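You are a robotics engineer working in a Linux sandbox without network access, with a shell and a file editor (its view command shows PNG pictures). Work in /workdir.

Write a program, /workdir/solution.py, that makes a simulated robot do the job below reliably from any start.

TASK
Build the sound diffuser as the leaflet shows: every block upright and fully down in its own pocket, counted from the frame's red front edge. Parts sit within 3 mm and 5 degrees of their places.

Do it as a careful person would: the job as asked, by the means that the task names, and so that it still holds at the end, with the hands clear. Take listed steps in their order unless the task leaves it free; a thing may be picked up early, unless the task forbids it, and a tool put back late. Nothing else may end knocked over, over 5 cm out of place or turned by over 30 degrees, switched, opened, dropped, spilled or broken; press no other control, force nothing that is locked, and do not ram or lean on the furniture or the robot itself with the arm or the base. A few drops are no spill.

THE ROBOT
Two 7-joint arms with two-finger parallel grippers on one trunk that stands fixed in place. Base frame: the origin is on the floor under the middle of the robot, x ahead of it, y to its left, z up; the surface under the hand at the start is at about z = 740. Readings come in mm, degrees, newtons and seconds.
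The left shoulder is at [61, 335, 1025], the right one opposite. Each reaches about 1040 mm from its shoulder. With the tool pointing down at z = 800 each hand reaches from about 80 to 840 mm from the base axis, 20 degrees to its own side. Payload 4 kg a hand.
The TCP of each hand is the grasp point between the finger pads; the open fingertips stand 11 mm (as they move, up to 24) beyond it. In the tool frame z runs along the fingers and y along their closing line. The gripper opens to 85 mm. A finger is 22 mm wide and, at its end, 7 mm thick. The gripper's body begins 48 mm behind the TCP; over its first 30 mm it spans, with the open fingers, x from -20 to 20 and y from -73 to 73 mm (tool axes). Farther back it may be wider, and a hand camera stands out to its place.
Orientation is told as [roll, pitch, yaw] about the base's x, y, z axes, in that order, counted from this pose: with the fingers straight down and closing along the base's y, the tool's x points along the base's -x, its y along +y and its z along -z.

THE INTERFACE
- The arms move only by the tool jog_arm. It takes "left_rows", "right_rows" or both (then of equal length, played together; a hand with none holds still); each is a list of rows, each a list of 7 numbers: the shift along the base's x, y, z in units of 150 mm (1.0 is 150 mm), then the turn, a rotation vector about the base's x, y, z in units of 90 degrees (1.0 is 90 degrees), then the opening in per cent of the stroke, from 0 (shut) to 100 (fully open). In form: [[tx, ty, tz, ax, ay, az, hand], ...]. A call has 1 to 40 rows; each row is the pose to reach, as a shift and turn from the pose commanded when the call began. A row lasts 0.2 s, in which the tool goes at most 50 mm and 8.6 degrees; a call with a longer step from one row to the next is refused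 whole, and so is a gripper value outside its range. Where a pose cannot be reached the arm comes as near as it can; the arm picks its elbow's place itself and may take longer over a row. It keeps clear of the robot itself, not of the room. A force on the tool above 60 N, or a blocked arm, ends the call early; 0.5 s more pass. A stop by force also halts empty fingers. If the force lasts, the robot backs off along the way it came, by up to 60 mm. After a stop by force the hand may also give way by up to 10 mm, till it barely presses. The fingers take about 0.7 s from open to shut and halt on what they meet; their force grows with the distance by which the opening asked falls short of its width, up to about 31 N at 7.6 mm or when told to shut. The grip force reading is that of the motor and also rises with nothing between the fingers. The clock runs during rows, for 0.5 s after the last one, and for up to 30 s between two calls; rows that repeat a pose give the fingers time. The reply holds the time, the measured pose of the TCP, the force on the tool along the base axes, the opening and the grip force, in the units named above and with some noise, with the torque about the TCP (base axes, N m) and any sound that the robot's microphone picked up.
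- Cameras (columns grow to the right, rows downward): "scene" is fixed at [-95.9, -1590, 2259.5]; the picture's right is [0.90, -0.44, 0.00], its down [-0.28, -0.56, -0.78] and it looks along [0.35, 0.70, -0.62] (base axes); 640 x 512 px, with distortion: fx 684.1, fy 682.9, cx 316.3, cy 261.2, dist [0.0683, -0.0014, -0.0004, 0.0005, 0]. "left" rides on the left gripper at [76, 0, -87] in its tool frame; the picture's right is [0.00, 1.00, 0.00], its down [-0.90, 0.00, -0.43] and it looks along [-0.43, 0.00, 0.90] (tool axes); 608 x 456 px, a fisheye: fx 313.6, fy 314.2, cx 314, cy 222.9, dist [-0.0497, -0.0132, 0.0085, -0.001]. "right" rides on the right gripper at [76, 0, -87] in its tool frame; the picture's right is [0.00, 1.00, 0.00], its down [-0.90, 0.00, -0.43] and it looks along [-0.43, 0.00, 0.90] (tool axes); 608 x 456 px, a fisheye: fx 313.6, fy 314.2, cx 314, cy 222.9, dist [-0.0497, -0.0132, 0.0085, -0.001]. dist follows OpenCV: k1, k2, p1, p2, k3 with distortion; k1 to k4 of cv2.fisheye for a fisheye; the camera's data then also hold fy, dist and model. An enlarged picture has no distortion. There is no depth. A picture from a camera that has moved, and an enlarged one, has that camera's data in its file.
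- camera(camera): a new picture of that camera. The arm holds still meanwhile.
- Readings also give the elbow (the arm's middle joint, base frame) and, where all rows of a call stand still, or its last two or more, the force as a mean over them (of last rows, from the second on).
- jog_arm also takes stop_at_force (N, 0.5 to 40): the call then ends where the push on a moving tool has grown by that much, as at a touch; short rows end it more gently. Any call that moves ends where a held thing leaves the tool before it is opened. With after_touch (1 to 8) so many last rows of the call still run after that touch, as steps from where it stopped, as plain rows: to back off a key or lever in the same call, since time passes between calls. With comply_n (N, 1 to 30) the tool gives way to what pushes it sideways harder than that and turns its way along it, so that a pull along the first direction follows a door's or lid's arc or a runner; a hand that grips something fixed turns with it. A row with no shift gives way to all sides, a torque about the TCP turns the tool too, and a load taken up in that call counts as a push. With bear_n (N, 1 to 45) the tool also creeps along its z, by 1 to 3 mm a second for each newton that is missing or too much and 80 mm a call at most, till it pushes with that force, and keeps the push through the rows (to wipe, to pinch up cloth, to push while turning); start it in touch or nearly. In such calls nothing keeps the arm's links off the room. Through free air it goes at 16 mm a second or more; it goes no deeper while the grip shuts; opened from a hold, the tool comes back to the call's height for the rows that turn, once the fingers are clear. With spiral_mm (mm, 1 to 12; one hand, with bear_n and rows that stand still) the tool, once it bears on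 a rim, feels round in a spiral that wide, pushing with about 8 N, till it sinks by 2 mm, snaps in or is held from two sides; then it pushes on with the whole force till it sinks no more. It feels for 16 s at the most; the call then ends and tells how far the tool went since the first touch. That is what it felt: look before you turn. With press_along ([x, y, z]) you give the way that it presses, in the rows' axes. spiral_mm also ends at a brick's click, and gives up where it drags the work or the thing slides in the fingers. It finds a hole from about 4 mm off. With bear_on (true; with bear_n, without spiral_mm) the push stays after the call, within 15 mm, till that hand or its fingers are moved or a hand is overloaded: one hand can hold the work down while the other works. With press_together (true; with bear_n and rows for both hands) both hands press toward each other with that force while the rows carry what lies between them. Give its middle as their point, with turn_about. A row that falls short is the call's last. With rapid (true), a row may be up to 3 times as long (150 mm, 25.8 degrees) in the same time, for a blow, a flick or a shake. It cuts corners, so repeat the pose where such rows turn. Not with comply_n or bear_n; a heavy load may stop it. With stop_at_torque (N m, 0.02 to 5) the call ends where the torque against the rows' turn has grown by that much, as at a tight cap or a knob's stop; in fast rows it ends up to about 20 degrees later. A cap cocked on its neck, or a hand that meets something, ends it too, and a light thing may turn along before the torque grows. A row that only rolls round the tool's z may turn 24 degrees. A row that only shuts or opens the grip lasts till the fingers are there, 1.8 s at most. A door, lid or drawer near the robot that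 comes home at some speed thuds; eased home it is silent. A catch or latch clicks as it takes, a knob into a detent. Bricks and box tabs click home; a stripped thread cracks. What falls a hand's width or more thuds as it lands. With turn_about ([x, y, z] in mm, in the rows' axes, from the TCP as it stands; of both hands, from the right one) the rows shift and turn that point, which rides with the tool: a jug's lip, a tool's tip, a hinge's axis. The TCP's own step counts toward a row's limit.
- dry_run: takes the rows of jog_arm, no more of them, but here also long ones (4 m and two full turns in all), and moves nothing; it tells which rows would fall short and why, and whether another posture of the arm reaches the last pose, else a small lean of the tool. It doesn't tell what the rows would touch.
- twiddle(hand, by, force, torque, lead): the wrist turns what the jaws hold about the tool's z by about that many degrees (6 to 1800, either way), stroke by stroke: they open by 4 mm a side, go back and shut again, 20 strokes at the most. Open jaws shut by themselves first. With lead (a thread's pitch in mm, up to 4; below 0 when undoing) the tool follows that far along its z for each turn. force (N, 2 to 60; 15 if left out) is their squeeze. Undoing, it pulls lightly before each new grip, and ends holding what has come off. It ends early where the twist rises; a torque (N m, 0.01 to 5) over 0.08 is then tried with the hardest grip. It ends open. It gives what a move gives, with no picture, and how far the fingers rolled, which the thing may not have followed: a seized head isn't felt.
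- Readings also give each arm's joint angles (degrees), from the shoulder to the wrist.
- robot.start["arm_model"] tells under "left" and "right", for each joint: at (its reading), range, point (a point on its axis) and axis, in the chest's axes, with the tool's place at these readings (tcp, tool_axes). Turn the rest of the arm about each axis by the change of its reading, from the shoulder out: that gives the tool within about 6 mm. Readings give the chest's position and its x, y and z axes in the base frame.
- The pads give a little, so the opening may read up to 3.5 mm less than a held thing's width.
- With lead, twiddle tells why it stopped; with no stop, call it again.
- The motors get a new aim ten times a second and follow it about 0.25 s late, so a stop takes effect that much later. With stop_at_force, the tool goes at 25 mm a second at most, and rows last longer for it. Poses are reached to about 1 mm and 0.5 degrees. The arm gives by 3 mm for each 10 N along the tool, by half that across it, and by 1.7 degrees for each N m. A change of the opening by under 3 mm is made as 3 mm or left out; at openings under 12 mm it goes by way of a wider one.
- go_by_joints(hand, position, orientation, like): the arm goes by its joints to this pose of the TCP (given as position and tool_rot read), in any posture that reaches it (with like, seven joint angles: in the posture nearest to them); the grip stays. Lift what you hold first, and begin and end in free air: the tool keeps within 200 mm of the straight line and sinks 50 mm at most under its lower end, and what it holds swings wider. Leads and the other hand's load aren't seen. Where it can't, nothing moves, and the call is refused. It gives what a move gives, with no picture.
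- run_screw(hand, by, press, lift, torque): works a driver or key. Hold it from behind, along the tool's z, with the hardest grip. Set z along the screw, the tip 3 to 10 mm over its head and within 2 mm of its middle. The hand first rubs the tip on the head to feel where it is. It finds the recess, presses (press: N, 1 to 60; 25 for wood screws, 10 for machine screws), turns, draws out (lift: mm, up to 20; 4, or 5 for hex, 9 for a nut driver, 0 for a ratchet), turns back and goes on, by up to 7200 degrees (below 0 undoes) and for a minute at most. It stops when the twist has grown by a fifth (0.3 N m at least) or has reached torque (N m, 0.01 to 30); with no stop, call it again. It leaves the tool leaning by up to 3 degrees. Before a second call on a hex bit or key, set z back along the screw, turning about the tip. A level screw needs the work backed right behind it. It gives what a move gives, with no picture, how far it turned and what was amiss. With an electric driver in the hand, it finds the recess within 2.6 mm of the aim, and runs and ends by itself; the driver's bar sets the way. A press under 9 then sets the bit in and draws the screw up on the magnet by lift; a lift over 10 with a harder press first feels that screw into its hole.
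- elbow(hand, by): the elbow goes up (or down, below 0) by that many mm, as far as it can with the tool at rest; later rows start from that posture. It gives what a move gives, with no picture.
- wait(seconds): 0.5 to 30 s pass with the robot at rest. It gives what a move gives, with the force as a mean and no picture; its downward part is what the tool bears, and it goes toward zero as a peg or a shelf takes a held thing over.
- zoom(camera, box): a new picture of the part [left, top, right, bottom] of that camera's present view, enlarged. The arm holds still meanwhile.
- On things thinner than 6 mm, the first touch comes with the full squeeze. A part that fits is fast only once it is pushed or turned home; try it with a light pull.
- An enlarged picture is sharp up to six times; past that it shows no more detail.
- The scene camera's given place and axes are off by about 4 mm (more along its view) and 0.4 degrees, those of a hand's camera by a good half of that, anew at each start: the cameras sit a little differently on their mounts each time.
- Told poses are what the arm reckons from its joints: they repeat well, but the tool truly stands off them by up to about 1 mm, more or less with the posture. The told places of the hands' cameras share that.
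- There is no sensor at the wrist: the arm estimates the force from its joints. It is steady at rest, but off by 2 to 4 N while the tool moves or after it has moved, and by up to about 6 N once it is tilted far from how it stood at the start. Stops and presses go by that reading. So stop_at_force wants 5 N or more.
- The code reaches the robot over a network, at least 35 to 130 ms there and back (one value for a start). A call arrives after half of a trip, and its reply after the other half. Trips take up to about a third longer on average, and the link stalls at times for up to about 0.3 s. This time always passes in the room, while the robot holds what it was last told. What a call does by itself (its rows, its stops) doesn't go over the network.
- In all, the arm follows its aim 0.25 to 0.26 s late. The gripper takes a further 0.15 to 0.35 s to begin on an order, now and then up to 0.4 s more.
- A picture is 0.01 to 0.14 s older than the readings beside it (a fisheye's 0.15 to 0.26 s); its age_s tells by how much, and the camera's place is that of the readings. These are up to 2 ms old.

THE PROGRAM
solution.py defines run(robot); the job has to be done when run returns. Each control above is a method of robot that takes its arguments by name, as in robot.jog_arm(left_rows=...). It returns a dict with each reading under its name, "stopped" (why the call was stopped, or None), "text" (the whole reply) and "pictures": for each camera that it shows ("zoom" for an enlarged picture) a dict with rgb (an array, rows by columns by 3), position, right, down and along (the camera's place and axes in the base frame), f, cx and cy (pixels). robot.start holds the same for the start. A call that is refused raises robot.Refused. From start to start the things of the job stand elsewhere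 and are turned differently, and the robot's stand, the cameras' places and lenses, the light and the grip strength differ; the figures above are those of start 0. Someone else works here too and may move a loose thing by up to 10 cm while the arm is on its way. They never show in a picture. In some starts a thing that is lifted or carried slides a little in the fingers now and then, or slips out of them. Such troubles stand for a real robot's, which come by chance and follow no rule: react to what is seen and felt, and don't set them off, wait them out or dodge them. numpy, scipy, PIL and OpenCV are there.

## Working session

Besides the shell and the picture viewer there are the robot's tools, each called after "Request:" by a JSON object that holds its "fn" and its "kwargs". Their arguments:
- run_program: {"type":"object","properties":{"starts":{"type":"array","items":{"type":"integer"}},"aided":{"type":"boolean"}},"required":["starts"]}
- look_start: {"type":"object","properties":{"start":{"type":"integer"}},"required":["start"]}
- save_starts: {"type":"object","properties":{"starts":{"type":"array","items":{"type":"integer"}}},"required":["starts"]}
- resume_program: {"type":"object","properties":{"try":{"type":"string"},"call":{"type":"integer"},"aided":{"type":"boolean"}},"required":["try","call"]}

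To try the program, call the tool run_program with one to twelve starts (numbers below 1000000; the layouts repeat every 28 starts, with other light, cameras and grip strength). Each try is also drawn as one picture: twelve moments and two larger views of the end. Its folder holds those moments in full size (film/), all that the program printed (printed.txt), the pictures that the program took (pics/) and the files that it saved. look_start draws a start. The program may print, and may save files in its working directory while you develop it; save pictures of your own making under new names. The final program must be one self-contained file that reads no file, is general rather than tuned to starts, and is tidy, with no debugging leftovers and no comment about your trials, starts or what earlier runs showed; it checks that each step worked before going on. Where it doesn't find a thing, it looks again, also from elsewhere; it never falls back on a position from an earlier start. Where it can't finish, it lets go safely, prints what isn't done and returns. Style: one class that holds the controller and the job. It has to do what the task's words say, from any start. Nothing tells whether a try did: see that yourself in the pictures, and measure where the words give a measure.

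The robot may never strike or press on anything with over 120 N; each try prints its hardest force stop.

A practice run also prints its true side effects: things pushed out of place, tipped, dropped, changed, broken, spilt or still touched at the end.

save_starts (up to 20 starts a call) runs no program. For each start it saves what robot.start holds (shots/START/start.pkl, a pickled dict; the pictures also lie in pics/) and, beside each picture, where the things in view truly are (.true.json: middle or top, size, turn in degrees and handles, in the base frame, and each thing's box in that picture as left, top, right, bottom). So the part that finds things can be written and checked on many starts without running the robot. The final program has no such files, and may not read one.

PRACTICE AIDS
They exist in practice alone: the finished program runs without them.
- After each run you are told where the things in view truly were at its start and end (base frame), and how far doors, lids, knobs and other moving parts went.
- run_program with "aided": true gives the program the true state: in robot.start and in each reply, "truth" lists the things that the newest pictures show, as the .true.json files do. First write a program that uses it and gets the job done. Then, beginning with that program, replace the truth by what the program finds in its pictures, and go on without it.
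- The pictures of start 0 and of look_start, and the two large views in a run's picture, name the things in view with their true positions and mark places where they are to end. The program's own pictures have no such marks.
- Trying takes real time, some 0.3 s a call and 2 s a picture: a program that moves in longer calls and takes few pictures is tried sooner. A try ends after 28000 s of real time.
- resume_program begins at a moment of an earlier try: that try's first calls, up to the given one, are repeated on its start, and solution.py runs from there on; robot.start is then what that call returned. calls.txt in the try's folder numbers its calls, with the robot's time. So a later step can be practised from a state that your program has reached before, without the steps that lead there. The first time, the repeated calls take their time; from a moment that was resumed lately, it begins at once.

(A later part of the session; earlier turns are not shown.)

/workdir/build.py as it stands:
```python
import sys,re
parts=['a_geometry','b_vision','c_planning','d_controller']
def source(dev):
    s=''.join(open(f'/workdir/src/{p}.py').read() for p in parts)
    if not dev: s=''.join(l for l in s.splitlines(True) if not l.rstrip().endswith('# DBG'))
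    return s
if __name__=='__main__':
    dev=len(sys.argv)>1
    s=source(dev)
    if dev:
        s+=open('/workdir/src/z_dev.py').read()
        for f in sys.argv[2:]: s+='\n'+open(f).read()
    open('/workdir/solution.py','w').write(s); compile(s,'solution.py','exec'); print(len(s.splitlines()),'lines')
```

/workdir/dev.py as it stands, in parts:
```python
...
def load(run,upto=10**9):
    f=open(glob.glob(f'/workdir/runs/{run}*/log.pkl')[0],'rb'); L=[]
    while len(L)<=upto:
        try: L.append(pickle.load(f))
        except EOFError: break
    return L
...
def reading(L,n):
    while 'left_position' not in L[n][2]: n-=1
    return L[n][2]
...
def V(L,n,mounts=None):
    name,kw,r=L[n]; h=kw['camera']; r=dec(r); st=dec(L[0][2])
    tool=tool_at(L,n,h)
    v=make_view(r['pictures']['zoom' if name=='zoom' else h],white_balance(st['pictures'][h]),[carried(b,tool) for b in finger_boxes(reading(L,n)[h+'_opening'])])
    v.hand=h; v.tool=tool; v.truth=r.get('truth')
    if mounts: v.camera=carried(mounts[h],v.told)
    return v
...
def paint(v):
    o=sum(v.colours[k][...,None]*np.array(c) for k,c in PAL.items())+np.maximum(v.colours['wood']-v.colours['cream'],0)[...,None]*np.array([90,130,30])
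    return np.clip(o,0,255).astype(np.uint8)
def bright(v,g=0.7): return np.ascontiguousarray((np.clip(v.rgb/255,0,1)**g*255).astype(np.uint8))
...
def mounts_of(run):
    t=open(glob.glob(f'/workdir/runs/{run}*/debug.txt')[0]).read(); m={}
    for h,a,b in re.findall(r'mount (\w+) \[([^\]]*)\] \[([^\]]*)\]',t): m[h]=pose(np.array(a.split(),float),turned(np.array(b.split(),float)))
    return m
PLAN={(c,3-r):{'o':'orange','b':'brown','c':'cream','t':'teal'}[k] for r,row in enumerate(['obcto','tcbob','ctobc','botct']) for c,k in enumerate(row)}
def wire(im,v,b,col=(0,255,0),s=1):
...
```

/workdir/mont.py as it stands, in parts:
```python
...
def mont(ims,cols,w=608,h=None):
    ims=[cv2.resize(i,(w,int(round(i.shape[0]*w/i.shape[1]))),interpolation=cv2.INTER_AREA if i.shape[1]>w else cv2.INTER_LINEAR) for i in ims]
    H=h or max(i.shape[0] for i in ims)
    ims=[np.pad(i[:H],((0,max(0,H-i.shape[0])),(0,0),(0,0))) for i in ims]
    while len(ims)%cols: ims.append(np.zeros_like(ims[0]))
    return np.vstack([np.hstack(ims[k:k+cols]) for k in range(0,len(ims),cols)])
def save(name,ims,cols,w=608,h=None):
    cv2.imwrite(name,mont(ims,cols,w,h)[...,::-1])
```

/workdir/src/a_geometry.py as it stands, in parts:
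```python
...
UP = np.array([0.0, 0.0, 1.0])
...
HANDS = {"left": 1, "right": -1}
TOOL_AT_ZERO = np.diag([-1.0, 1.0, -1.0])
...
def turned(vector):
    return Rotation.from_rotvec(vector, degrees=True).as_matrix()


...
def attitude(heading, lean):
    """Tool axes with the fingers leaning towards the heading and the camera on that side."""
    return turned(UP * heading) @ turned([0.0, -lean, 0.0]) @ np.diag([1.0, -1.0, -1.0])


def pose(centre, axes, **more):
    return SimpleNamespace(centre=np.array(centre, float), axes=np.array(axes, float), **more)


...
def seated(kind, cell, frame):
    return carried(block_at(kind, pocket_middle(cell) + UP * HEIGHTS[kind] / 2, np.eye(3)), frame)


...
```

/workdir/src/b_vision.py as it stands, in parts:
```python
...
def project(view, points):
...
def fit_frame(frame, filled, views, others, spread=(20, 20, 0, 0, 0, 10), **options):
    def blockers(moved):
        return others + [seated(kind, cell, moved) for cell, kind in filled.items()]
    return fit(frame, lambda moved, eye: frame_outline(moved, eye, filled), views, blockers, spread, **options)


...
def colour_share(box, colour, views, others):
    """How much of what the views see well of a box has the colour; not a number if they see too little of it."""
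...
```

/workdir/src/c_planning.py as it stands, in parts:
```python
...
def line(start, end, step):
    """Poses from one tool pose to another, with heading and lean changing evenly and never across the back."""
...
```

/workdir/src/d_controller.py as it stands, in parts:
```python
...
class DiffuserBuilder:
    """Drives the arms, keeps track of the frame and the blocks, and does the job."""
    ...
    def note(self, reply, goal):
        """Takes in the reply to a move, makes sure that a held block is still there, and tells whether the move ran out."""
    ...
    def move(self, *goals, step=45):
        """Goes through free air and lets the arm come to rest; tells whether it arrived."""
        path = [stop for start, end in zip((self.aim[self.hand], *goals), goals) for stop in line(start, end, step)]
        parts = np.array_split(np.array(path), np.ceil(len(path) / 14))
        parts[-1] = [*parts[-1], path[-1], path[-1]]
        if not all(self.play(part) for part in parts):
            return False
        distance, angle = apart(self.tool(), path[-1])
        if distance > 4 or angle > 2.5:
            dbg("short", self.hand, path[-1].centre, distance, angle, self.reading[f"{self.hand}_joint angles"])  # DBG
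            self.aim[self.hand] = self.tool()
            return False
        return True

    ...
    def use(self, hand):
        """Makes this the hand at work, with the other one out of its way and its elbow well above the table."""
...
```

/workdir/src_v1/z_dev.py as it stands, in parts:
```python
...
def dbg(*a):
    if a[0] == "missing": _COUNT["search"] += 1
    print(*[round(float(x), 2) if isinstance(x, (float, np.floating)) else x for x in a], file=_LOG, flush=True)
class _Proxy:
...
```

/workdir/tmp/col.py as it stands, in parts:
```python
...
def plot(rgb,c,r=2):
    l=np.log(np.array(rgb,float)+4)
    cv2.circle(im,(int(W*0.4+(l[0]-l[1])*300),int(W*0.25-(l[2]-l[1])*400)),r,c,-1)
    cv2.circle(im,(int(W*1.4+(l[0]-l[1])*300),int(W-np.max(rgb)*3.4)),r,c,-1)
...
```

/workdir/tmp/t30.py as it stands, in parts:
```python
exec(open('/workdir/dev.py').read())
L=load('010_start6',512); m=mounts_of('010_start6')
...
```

View /workdir/tmp/a.png

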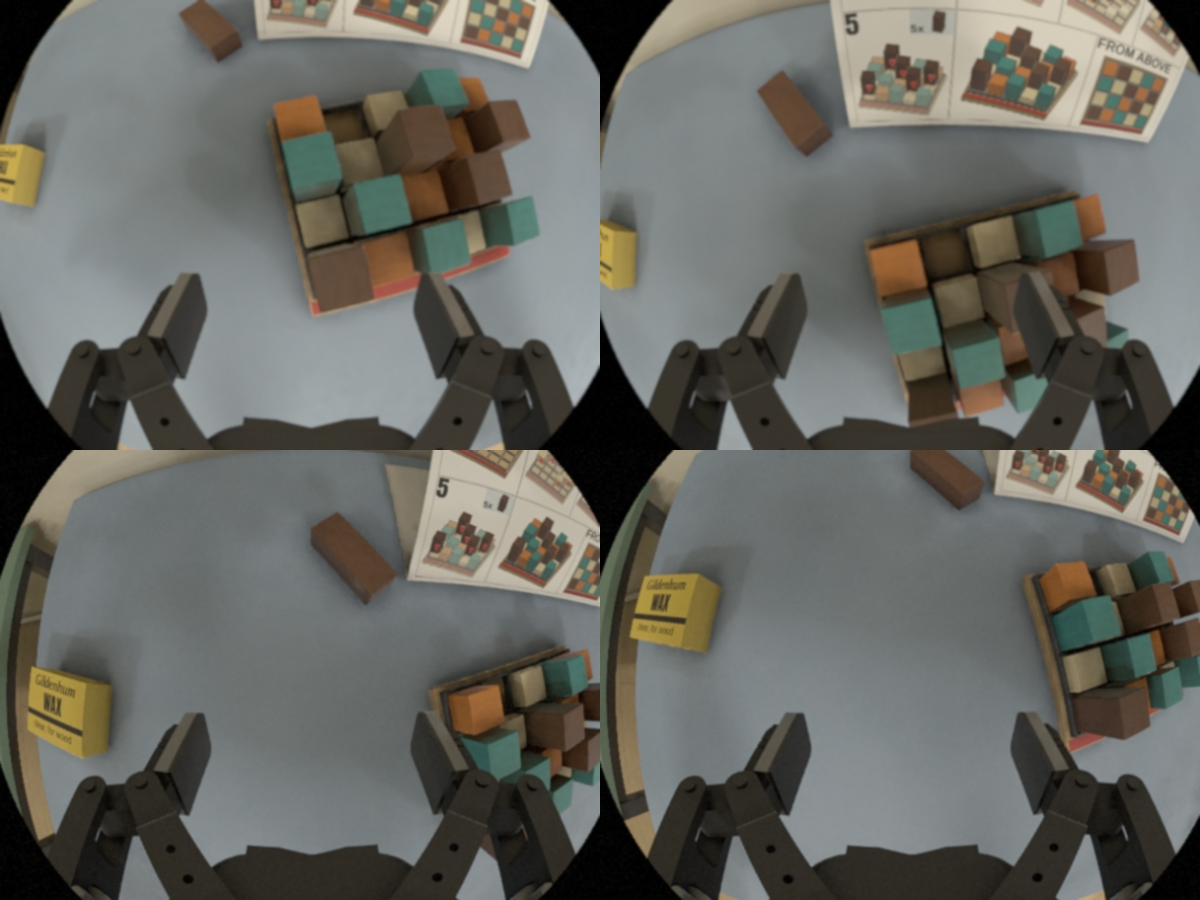

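```bash
cd /workdir && cat > tmp/t31.py <<'E'
exec(open('/workdir/dev.py').read())
import matplotlib; matplotlib.use('Agg'); import matplotlib.pyplot as plt
runs=sys.argv[1:]
fig,ax=plt.subplots(len(runs),2,figsize=(16,3*len(runs)),squeeze=False)
for i,run in enumerate(runs):
    L=load(run)
    R=[r for n,k,r in L if 'left_position' in r]
    for j,h in enumerate(HANDS):
        J=np.array([r[h+'_joint angles'] for r in R]); t=[r['clock'] for r in R]
        for k in range(7): ax[i,j].plot(t,J[:,k],label=f'j{k+1}',lw=1)
        ax[i,j].set_ylim(-180,180); ax[i,j].grid()
ax[0,0].legend(ncol=7)
plt.tight_layout(); plt.savefig('/workdir/tmp/a.png',dpi=80)
E
python3 tmp/t31.py 010_start1 010_start4 010_start5 010_start6
```

```text
Traceback (most recent call last):
  File "/workdir/tmp/t31.py", line 2, in <module>
    import matplotlib; matplotlib.use('Agg'); import matplotlib.pyplot as plt
    ^^^^^^^^^^^^^^^^^
ModuleNotFoundError: No module named 'matplotlib'
```

View /workdir/tmp/a.png

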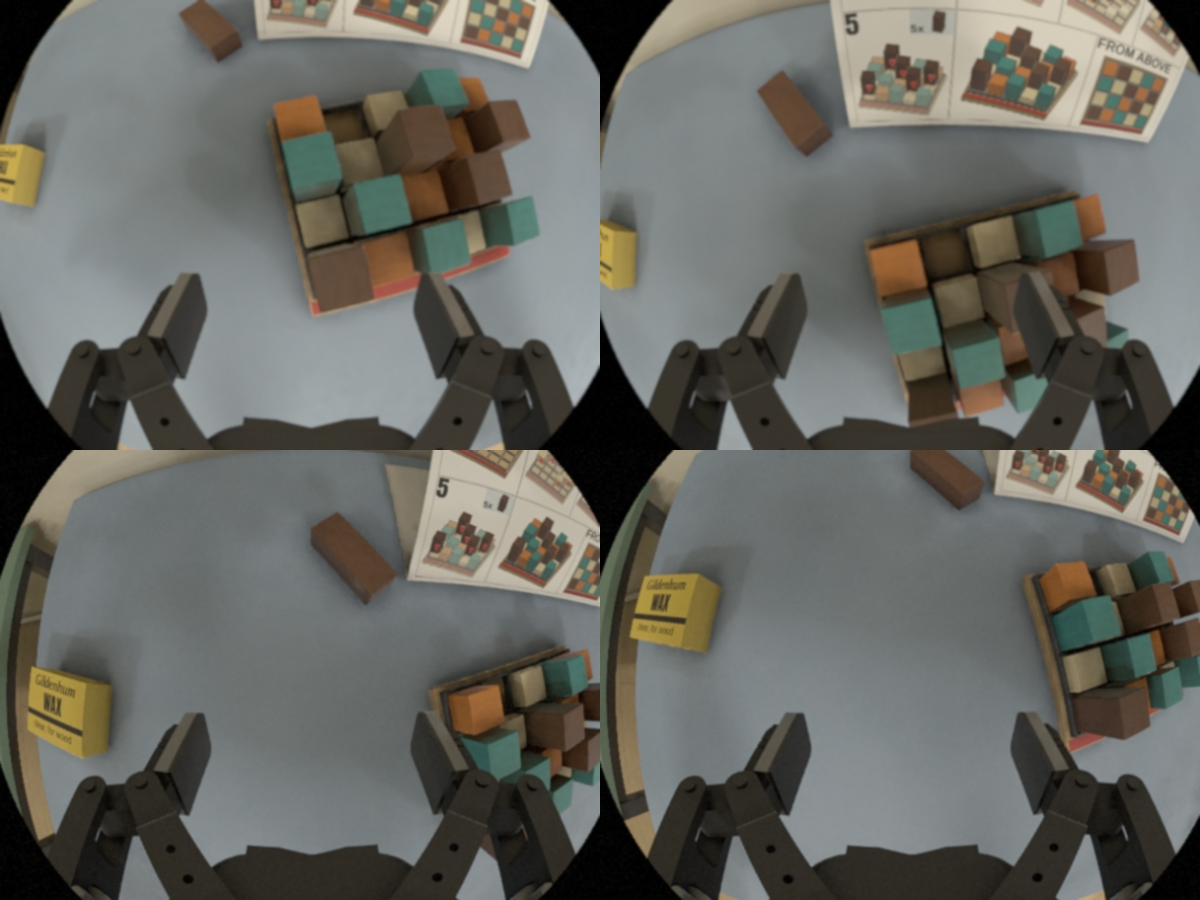

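```bash
cd /workdir && cat > tmp/t31.py <<'E'
exec(open('/workdir/dev.py').read())
runs=sys.argv[1:]; ims=[]
C=[(255,0,0),(255,150,0),(0,160,0),(150,150,150),(0,0,255),(0,0,0),(220,0,220)]
for i,run in enumerate(runs):
    L=load(run)
    R=[r for n,k,r in L if 'left_position' in r]
    for j,h in enumerate(HANDS):
        J=np.array([r[h+'_joint angles'] for r in R]); t=np.array([r['clock'] for r in R])
        im=np.full((270,700,3),255,np.uint8)
        for y in (-180,-90,0,90,180): cv2.line(im,(0,int(135-y*.72)),(700,int(135-y*.72)),(210,210,210))
        for k in range(7):
            cv2.polylines(im,[np.int32(np.c_[t/t[-1]*690,135-J[:,k]*.72])],False,C[k],1,cv2.LINE_AA); cv2.putText(im,f'j{k+1}',(200+30*k,262),0,.45,C[k])
        cv2.putText(im,run+' '+h,(5,262),0,.45,(0,0,0)); ims.append(im)
mont.save('/workdir/tmp/a.png',ims,2,700)
E
python3 tmp/t31.py 010_start1 010_start4 010_start5 010_start6
```

```text
(no output)
```

View /workdir/tmp/a.png

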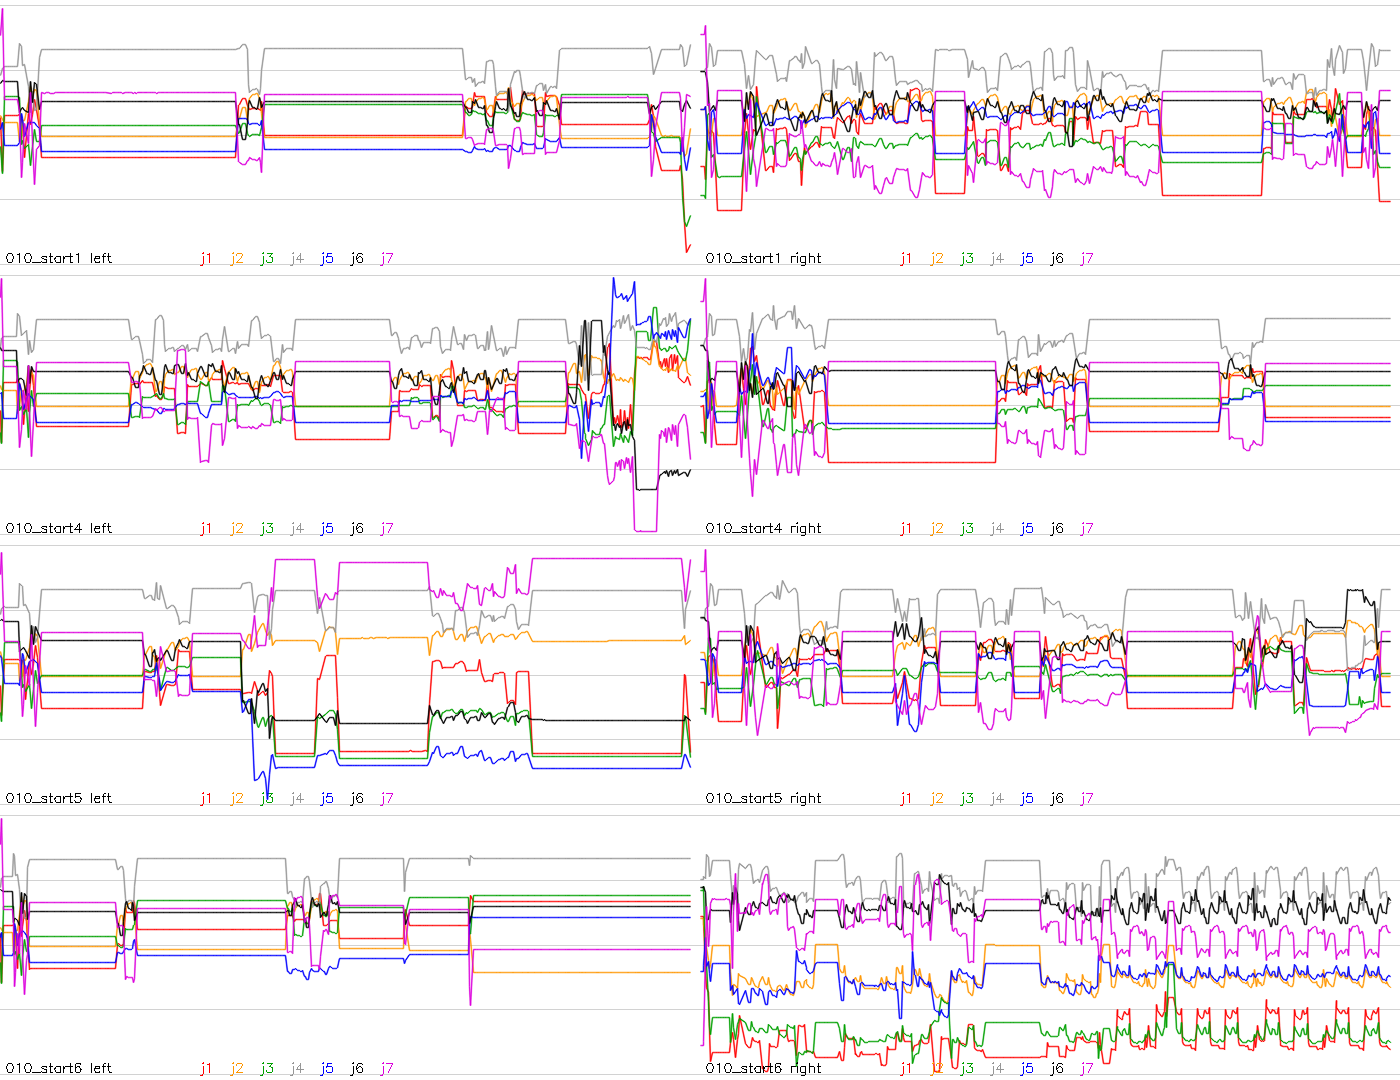

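```bash
cd /workdir && cat > tmp/t30.py <<'E'
exec(open('/workdir/dev.py').read())
L=load('010_start4',680); m=mounts_of('010_start4')
ims=[bright(V(L,n,m)) for n in (540,546,571,573,581,603)]
for n in range(538,575):
    if L[n][0] not in('camera','zoom','dry_run'): print(n,L[n][0],L[n][2].get('left_position'),L[n][2].get('left_tool_rot'),L[n][2].get('left_joint angles'),L[n][2].get('left_opening'),L[n][2].get('refused','')[:100]) if n<550 or n>565 else 0
print([k for k in L[537][2]]); 
for n in range(525,540):
    if L[n][0]=='dry_run': print(L[n][2])
mont.save('/workdir/tmp/a.png',ims,3,450)
E
python3 tmp/t30.py | cut -c1-260
```

```text
538 jog_arm [617.2, 101.0, 947.8] [0.1, -4.9, -129.8] [28.9, 46.5, 21.4, 56.0, -20.0, 82.3, -60.5] 40.0 
539 jog_arm [460.0, -27.8, 939.9] [0.2, -50.2, -90.3] [21.1, 31.6, 6.4, 109.8, -74.7, 53.5, -49.8] 40.0 
541 jog_arm [460.2, 16.2, 940.3] [0.8, -49.8, -171.8] [14.6, 69.3, -37.6, 34.7, -1.8, 117.3, -50.5] 40.0 
542 jog_arm [460.0, 16.3, 939.8] [0.8, -49.8, -172.3] [14.1, 70.1, -41.5, 34.3, 1.4, 117.6, -51.6] 40.0 
543 jog_arm [460.5, 16.3, 946.6] [1.1, -49.3, -172.0] [13.0, 70.2, -46.4, 34.5, 4.7, 117.4, -53.9] 40.0 
544 go_by_joints None None None None it found no way there; nothing moved
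545 jog_arm [419.9, -27.5, 940.6] [0.1, -49.8, -90.4] [-18.7, 41.6, -55.6, 115.1, -37.0, 20.2, -78.8] 40.0 
547 jog_arm [420.5, 20.1, 940.3] [0.0, -50.0, 179.9] [14.0, 68.6, -48.4, 42.7, 7.8, 116.1, -50.8] 40.0 
548 jog_arm [420.0, 21.3, 940.9] [0.1, -50.0, 177.1] [18.0, 66.4, -35.4, 41.4, 0.2, 117.7, -43.3] 40.0 
549 jog_arm [419.9, 21.3, 944.7] [0.2, -49.9, 177.2] [18.0, 66.0, -35.4, 41.3, 0.1, 118.0, -43.5] 40.0 
566 jog_arm [425.0, 25.0, 974.1] [4.1, -46.6, 174.0] [17.5, 61.6, -33.2, 42.4, -2.0, 117.5, -40.7] 40.0 
567 jog_arm [413.5, -41.5, 939.8] [0.4, -6.8, 178.7] [28.4, 38.9, -27.4, 75.4, 11.8, 73.5, -53.6] 40.0 
568 jog_arm [413.6, -42.3, 1000.2] [0.6, -6.7, 178.8] [28.9, 36.1, -27.6, 68.8, 10.3, 82.4, -52.8] 40.0 
569 go_by_joints [400.2, -119.9, 972.5] [0.0, 40.1, 180.0] [79.9, 30.4, 11.2, 94.5, 43.6, 49.9, -98.1] 40.0 
570 jog_arm [400.7, -119.8, 912.7] [0.0, 40.0, 180.0] [81.2, 35.8, 13.4, 98.6, 47.2, 42.5, -105.9] 40.0 
572 jog_arm [360.3, -120.2, 912.6] [0.0, 40.0, 180.0] [86.0, 34.7, 13.2, 100.7, 47.1, 44.9, -109.9] 40.0 
574 jog_arm [460.4, 59.6, 912.2] [-0.1, 40.2, 90.0] [-27.2, 44.2, -58.2, 109.8, 176.5, -29.1, -104.4] 40.0 
['stopped', 'text', 'clock', 'left_position', 'left_tool_rot', 'left_ft_force', 'left_mean force', 'left_ft_torque', 'left_opening', 'left_grip_force', 'left_joint angles', 'left_elbow', 'right_position', 'right_tool_rot', 'right_ft_force', 'right_mean force',
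{'stopped': None, 'text': 'every row is in reach', 'every row is in reach': '', 'truth': [{'name': 'diffuser frame', 'centre': [647.0, 47.0, 755.0], 'size': [246.0, 214.0, 30.0], 'yaw': -97.0, 'tilt': 0, 'foot_top_z': [740.0, 770.0]}, {'name': 'cream diffuser 
```

View /workdir/tmp/a.png

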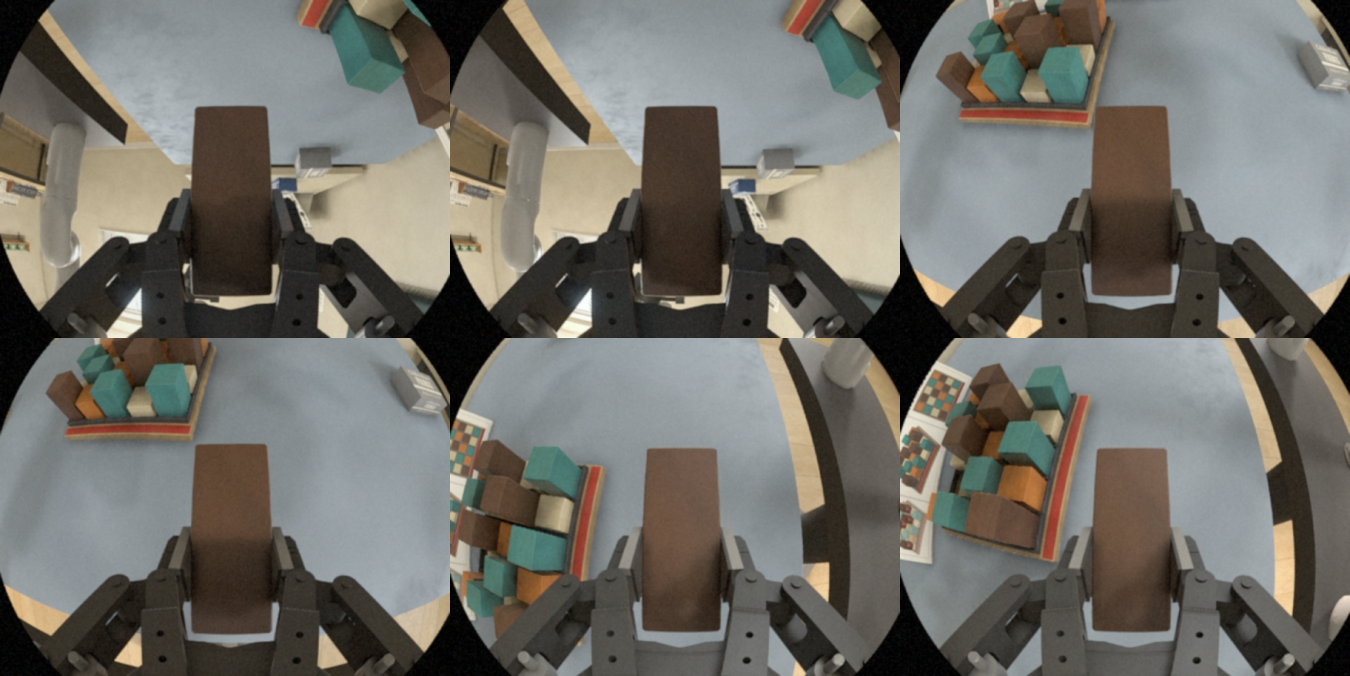

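```bash
cd /workdir && cat > tmp/probe_joints.py <<'E'
def run(robot):
    b = DiffuserBuilder(_Proxy(robot))
    def gj(goal, like, tag):
        angles = Rotation.from_matrix(goal.axes @ TOOL_AT_ZERO).as_euler("xyz", degrees=True); t=b.reading["clock"]; was=b.reading[b.hand+"_joint angles"]
        try:
            r = b.robot.go_by_joints(hand=b.hand, position=goal.centre.tolist(), orientation=angles.tolist(), like=list(map(float,like)))
            b.note(r, goal); dbg(tag, b.hand, np.int32(was), "->", np.int32(r[b.hand+"_joint angles"]), round(r["clock"]-t,1), r["stopped"], int(r[b.hand+"_elbow"][2]))
        except b.robot.Refused as e: dbg(tag, b.hand, np.int32(was), "REFUSED", str(e)[:80])
    for b.hand, s in HANDS.items():
        gj(pose([520, 420*s, 1040], attitude(0, 25)), [-10, 20, 0, 90, 0, 45, 0], "init")
    for b.hand, s in HANDS.items():
        for name, ready in (("A", pose([540, 400*s, 1050], attitude(0, 45))), ("B", pose([540, 420*s, 1040], attitude(0, 25)))):
            nominal = [-10, 15, 0, 100, 0, 30, 0]
            for tag, like in (("sh", [165, -15, 170, 100, 0, 30, 0]), ("sh2", [-140, -25, -130, 100, -30, 40, 40]), ("wr", [-10, 15, 0, 100, 170, -30, -170]),
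                              ("wr2", [-100, 50, -110, 115, -125, -60, 160]), ("sw", [80, 80, 110, 100, 100, -100, -100])):
                gj(ready, like, name+" to "+tag); gj(ready, nominal, name+"   back")
        if s > 0: gj(pose([400, 560*s, 1040], attitude(0, 25)), nominal, "park")
E
python3 build.py dev tmp/probe_joints.py
```

```text
1632 lines
```

Request:
{"fn": "run_program", "kwargs": {"starts": [6], "aided": true}}

```text
start 6: the program ran to its end; ended at 352 s after 43 calls; force stops 0; side effects: none; picture: runs/011_start6/film.png
truly, at the start (base frame, mm): diffuser frame middle [699.0, -107.0, 755.0], turned -77.0 degrees; cream diffuser block middle [551.0, 134.0, 757.0], turned -111.0 degrees; cream diffuser block middle [532.0, -537.0, 757.0], turned -88.0 degrees; cream diffuser block middle [503.0, 237.0, 757.0], turned -147.0 degrees; cream diffuser block middle [569.0, -332.0, 757.0], turned -100.0 degrees; orange diffuser block middle [478.0, -430.0, 768.0], turned -115.0 degrees; orange diffuser block middle [506.0, -230.0, 768.0], turned -91.0 degrees; cream diffuser block middle [584.0, 285.0, 757.0], turned -108.0 degrees; orange diffuser block middle [498.0, -36.0, 768.0], turned -105.0 degrees; orange diffuser block middle [688.0, -294.0, 768.0], turned -86.0 degrees; teal diffuser block middle [752.0, 186.0, 779.0], turned -74.0 degrees; teal diffuser block middle [659.0, 107.0, 779.0], turned -93.0 degrees; orange diffuser block middle [663.0, -406.0, 768.0], turned -169.0 degrees; teal diffuser block middle [684.0, 211.0, 779.0], turned -98.0 degrees; teal diffuser block middle [665.0, -501.0, 779.0], turned -118.0 degrees; teal diffuser block middle [751.0, -465.0, 779.0], turned -58.0 degrees
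truly, at the end (base frame, mm): diffuser frame middle [699.0, -107.0, 755.0], turned -77.0 degrees; cream diffuser block middle [551.0, 134.0, 757.0], turned -111.0 degrees; cream diffuser block middle [532.0, -537.0, 757.0], turned -88.0 degrees; cream diffuser block middle [503.0, 237.0, 757.0], turned -147.0 degrees; cream diffuser block middle [569.0, -332.0, 757.0], turned -100.0 degrees; orange diffuser block middle [478.0, -430.0, 768.0], turned -115.0 degrees; orange diffuser block middle [506.0, -230.0, 768.0], turned -91.0 degrees; cream diffuser block middle [584.0, 285.0, 757.0], turned -108.0 degrees; orange diffuser block middle [498.0, -36.0, 768.0], turned -105.0 degrees; orange diffuser block middle [688.0, -294.0, 768.0], turned -86.0 degrees; teal diffuser block middle [752.0, 186.0, 779.0], turned -74.0 degrees; teal diffuser block middle [659.0, 107.0, 779.0], turned -93.0 degrees; orange diffuser block middle [663.0, -406.0, 768.0], turned -169.0 degrees; teal diffuser block middle [684.0, 211.0, 779.0], turned -98.0 degrees; teal diffuser block middle [665.0, -501.0, 779.0], turned -118.0 degrees; teal diffuser block middle [751.0, -465.0, 779.0], turned -58.0 degrees
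```

```bash
cd /workdir && cat runs/011_start6/debug.txt
```

```text
init left [ 16  24 -24  80  10  77 138] -> [-21   7  -6 105  -7  43  19] 6.9 None 1442
init right [  39   37   76   91  -36   80 -139] -> [-23   7  -9 105  -7  43  18] 8.8 None 1442
A to sh left [-21   7  -6 105  -7  43  19] -> [112   0 131 124 -49  18  62] 8.2 None 1445
A   back left [112   0 131 124 -49  18  62] -> [ 69  -2  85 124 -36  15  48] 7.6 None 1446
A to sh2 left [ 69  -2  85 124 -36  15  48] -> [-141   -4 -118  121  -57   22   69] 10.3 None 1444
A   back left [-141   -4 -118  121  -57   22   69] -> [-47   2 -32 122 -38  14  48] 5.5 None 1445
A to wr left [-47   2 -32 122 -38  14  48] -> [ -32    1  -18  122  138  -14 -128] 9.8 None 1445
A   back left [ -32    1  -18  122  138  -14 -128] -> [-40   2 -26 122 -38  15  49] 10.7 None 1445
A to wr2 left [-40   2 -26 122 -38  15  49] -> [ -84   30  -96  121 -106  -31  124] 4.6 None 1390
A   back left [ -84   30  -96  121 -106  -31  124] -> [-39   2 -25 122 -41  14  51] 4.6 None 1445
A to sw left [-39   2 -25 122 -41  14  51] -> [ 49  50 119 124  92 -84 -92] 14.5 None 1286
A   back left [ 49  50 119 124  92 -84 -92] -> [-37   2 -22 122 -38  15  48] 9.2 None 1445
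B to sh left [-37   2 -22 122 -38  15  48] -> [-21   9  -8 102  -6  43  18] 8.7 None 1439
B   back left [-21   9  -8 102  -6  43  18] -> [-25  10 -12 102  -5  43  16] 1.1 None 1439
B to sh2 left [-25  10 -12 102  -5  43  16] -> [-149  -17 -117  101  -35   52   45] 6.2 None 1423
B   back left [-149  -17 -117  101  -35   52   45] -> [-27  10 -14 102  -4  43  15] 6.3 None 1438
B to wr left [-27  10 -14 102  -4  43  15] -> [ -11    9    3  102  170  -43 -159] 12.4 None 1440
B   back left [ -11    9    3  102  170  -43 -159] -> [-28  10 -16 102  -3  43  15] 10.3 None 1439
B to wr2 left [-28  10 -16 102  -3  43  15] -> [ -69   39  -92  101 -126  -61  145] 7.8 None 1355
B   back left [ -69   39  -92  101 -126  -61  145] -> [-26  10 -14 102  -4  43  16] 8.6 None 1439
B to sw left [-26  10 -14 102  -4  43  16] -> [  40   53  114  104  107  -93 -106] 9.6 None 1269
B   back left [  40   53  114  104  107  -93 -106] -> [-25  10 -12 102  -4  43  16] 9.7 None 1438
park left [-25  10 -12 102  -4  43  16] -> [-49   3  -2 110 -23  51  59] 3.0 None 1444
A to sh right [-23   7  -9 105  -7  43  18] -> [ 99   0 118 124 -49  18  62] 8.1 None 1445
A   back right [ 99   0 118 124 -49  18  62] -> [ 71  -2  86 124 -37  14  49] 7.1 None 1444
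A to sh2 right [ 71  -2  86 124 -37  14  49] -> [-143   -4 -121  121  -57   21   68] 10.3 None 1444
A   back right [-143   -4 -121  121  -57   21   68] -> [-49   2 -34 122 -38  14  48] 5.5 None 1445
A to wr right [-49   2 -34 122 -38  14  48] -> [ -29    1  -14  122  138  -15 -128] 10.3 None 1444
A   back right [ -29    1  -14  122  138  -15 -128] -> [-37   2 -23 122 -39  15  49] 10.5 None 1445
A to wr2 right [-37   2 -23 122 -39  15  49] -> [ -84   30  -96  121 -106  -30  124] 4.6 None 1392
A   back right [ -84   30  -96  121 -106  -30  124] -> [-42   2 -27 122 -39  15  49] 4.5 None 1445
A to sw right [-42   2 -27 122 -39  15  49] -> [ 49  50 119 124  92 -84 -92] 11.6 None 1287
A   back right [ 49  50 119 124  92 -84 -92] -> [-35   2 -20 122 -39  15  49] 10.8 None 1445
B to sh right [-35   2 -20 122 -39  15  49] -> [-21   9  -7 102  -6  43  17] 8.7 None 1440
B   back right [-21   9  -7 102  -6  43  17] -> [-25  10 -12 102  -5  43  16] 1.2 None 1438
B to sh2 right [-25  10 -12 102  -5  43  16] -> [-149  -17 -118  101  -34   51   44] 6.2 None 1425
B   back right [-149  -17 -118  101  -34   51   44] -> [-28  10 -15 102  -4  43  15] 6.2 None 1439
B to wr right [-28  10 -15 102  -4  43  15] -> [ -12    9    2  102  170  -44 -160] 12.3 None 1440
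B   back right [ -12    9    2  102  170  -44 -160] -> [-29  10 -17 102  -3  43  15] 10.6 None 1439
B to wr2 right [-29  10 -17 102  -3  43  15] -> [ -69   39  -92  101 -126  -61  146] 7.3 None 1354
B   back right [ -69   39  -92  101 -126  -61  146] -> [-26  10 -13 102  -5  43  16] 8.1 None 1438
B to sw right [-26  10 -13 102  -5  43  16] -> [  40   53  114  104  107  -93 -106] 9.4 None 1268
B   back right [  40   53  114  104  107  -93 -106] -> [-24  10 -11 102  -5  43  16] 14.5 None 1439
```

```bash
cd /workdir && cat > tmp/t30.py <<'E'
exec(open('/workdir/dev.py').read())
L=load('010_start1',600); m=mounts_of('010_start1')
frame=pose([723.6,-148.6,740],turned(UP*167.6))
ims=[]
for n in (564,566):
    v=V(L,n,m); f=fit_frame(frame,PLAN,[v],[]); im=bright(v); wire(im,v,seated('cream',(1,2),f)); ims+= [im,paint(v)]
    for cell,k in PLAN.items():
        if k=='cream':
            b=seated(k,cell,f); o=[seated(kk,c,f) for c,kk in PLAN.items() if c!=cell]
            p=project(v,b.centre+UP*17); print(n,cell,colour_share(b,k,[v],o),v.rgb[int(np.clip(p[1],0,v.rgb.shape[0]-1)),int(p[0])])
mont.save('/workdir/tmp/a.png',ims,4,380)
E
python3 tmp/t30.py | cut -c1-260
```

```text
564 (2, 3) 0.92629725 [93.4  80.46 53.64]
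564 (1, 2) 0.03369532 [41.53 35.02 21.3 ]
564 (0, 1) 0.64649874 [64.7  54.78 35.05]
564 (4, 1) nan [101.75  88.57  64.87]
564 (3, 0) nan [70.43 47.51 30.93]
566 (2, 3) nan [59.43 43.21 31.41]
566 (1, 2) nan [50.03 32.93 21.13]
566 (0, 1) nan [47.66 68.16 55.61]
566 (4, 1) 0.9987741 [101.53  89.32  63.05]
566 (3, 0) 0.5258652 [62.   52.65 33.26]
```

View /workdir/tmp/a.png

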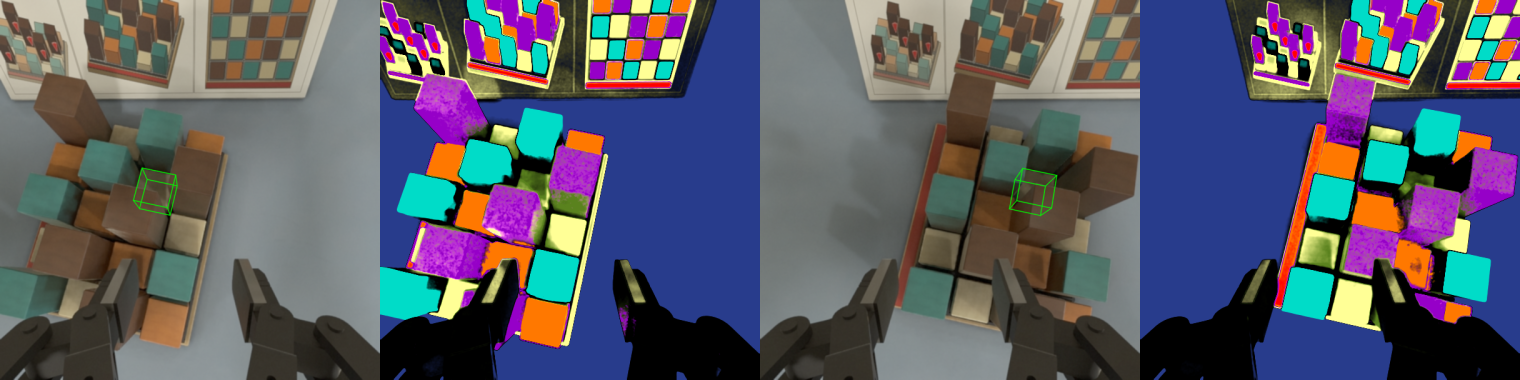

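```bash
cd /workdir && grep -n -A12 '^210 cream' runs/010_start1/debug.txt | cut -c1-200; grep -A16 '^714 teal' runs/010_start5/debug.txt | cut -c1-200; cat > tmp/t30.py <<'E'
exec(open('/workdir/dev.py').read())
L=load('010_start1',160); m=mounts_of('010_start1')
for n in range(138,153):
    r=L[n][2]; c=[(t['centre'],t['tilt']) for t in r.get('truth',[]) if 'cream' in t['name']]
    print(n,L[n][0],r.get('right_position'),r.get('right_tool_rot'),r.get('right_ft_force'),r.get('right_opening'),c if L[n][0]=='camera' else '')
ims=[bright(V(L,n,m)) for n in range(138,153) if L[n][0] in('camera','zoom')]
L=load('010_start5',520); m=mounts_of('010_start5')
ns=[n for n in range(490,520) if L[n][0] in('camera','zoom')]; print(ns)
ims+=[bright(V(L,n,m)) for n in ns[:5]]
mont.save('/workdir/tmp/a.png',ims,4,380)
E
python3 tmp/t30.py | cut -c1-260
```

```text
53:210 cream [ 749.66 -108.31  786.77] -> None right 16 -1 -11 None 1.48
54-[139]  look [-0.15 -0.1  -0.38] 62.0
55-  width 40.1
56-[146]stopped in row 7 (right hand): the force on the tool changed by as muc [413.8 -39.4 790.4]
57-  set down [420. -40. 757.] 0.0 11.5
58-[152]238 cream [420.22 -39.3  757.  ] -> (4, 1) right 8 0 0 -13 2.94
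59-[156]  look [ 0.2  -0.93 -0.  ] 62.0
60-  width 40.1
61-[161]  grip [-0.09  0.28 -0.  ] 0.67 64
62-[164]  slide [ 0.12  0.04 -0.09] 1.0 42
63-  hover [ 0.03  0.03 -0.1 ] 0.01
64-[168]  low [0.27 0.52 0.49] 0.01 0.9 186
65-  slide [0.16 0.06 0.05] 0.98 42
714 teal [ 737.05 -232.94  760.  ] -> (3, 3) right 52 0 38 -88 11.57
[490]  look [-0.33 -0.31 -0.  ] 62.0
  width 39.9
[495]  grip [-0.45 -0.94 -0.  ] 0.96 88
[499]  slide [-0.01  0.15  2.69] 0.57 82
  hover [-1.8   0.54  0.03] 0.04
[503]  low [ 0.63  0.08 -0.06] 0.04 0.74 82
  slide [-0.12  0.37  3.07] 0.61 81
stopped in row 6 (right hand): the force on the tool changed by as muc [683.1 -82.6 854.2]
  insert 0 0 gap 15.13 [-0.2, -0.9, 1.1]
[510]  low [-0.18 -0.04 -0.09] 0.05 0.74 76
  slide [-0.04  0.37  0.08] 0.57 80
stopped in row 6 (right hand): the force on the tool changed by as muc [684.  -82.5 854. ]
  insert 0 0 gap 15.0 [0.1, -0.2, 0.2]
[516]  low [ 0.37 -0.1  -0.04] 0.0 0.75 78
  slide [-0.16  0.34  0.59] 0.64 81
stopped in row 6 (right hand): the force on the tool changed by as muc [683.  -83.9 854. ]
138 jog_arm [743.0, -107.2, 883.4] [-1.3, 16.2, 168.6] [-1.5, 0.7, 0.6] 61.9 
139 camera None None None None [([750.0, -109.0, 787.0], 0), ([709.0, -217.0, 775.0], 0), ([488.0, 235.0, 757.0], 0), ([763.0, -181.0, 775.0], 0), ([457.0, 53.0, 757.0], 0)]
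140 jog_arm [742.9, -107.3, 883.3] [-1.3, 16.2, 168.7] [-1.5, 0.7, 0.6] 61.9 
141 jog_arm [742.8, -108.0, 807.2] [-1.2, 16.1, 168.6] [-1.8, -0.4, 0.5] 61.9 
142 jog_arm [743.0, -107.6, 808.1] [-1.3, 16.2, 168.7] [-1.8, -0.4, 1.1] 61.9 
143 jog_arm [743.0, -107.7, 808.2] [-1.3, 16.2, 168.7] [-1.8, -0.4, 1.2] 40.1 
144 jog_arm [743.1, -107.1, 897.4] [-0.9, 16.3, 168.8] [-0.9, -0.7, -0.3] 40.1 
145 jog_arm [368.9, -40.5, 897.3] [0.2, 15.3, 179.9] [-1.7, -0.4, 1.2] 40.1 
146 camera None None None None [([376.0, -41.0, 876.0], 1), ([709.0, -217.0, 775.0], 0), ([488.0, 235.0, 757.0], 0), ([763.0, -181.0, 775.0], 0), ([457.0, 53.0, 757.0], 0)]
147 jog_arm [413.9, -40.4, 896.7] [0.2, 15.3, 179.9] [-1.3, 0.7, 1.9] 40.1 
148 jog_arm [413.8, -39.4, 790.4] [0.2, 15.3, 179.9] [-2.1, -0.6, 1.4] 40.1 
149 wait [413.9, -39.5, 790.4] [0.2, 15.3, 179.9] [-1.8, -0.2, 0.7] 40.1 
150 jog_arm [413.9, -39.5, 790.4] [0.2, 15.3, 179.9] [-1.7, -0.4, 0.4] 52.1 
151 jog_arm [414.0, -40.0, 882.4] [0.2, 15.3, 179.9] [-2.7, -0.7, 0.8] 52.1 
152 camera None None None None [([421.0, -40.0, 757.0], 0), ([709.0, -217.0, 775.0], 0), ([488.0, 235.0, 757.0], 0), ([763.0, -181.0, 775.0], 0), ([457.0, 53.0, 757.0], 0)]
[490, 495, 499, 503, 510, 516]
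```

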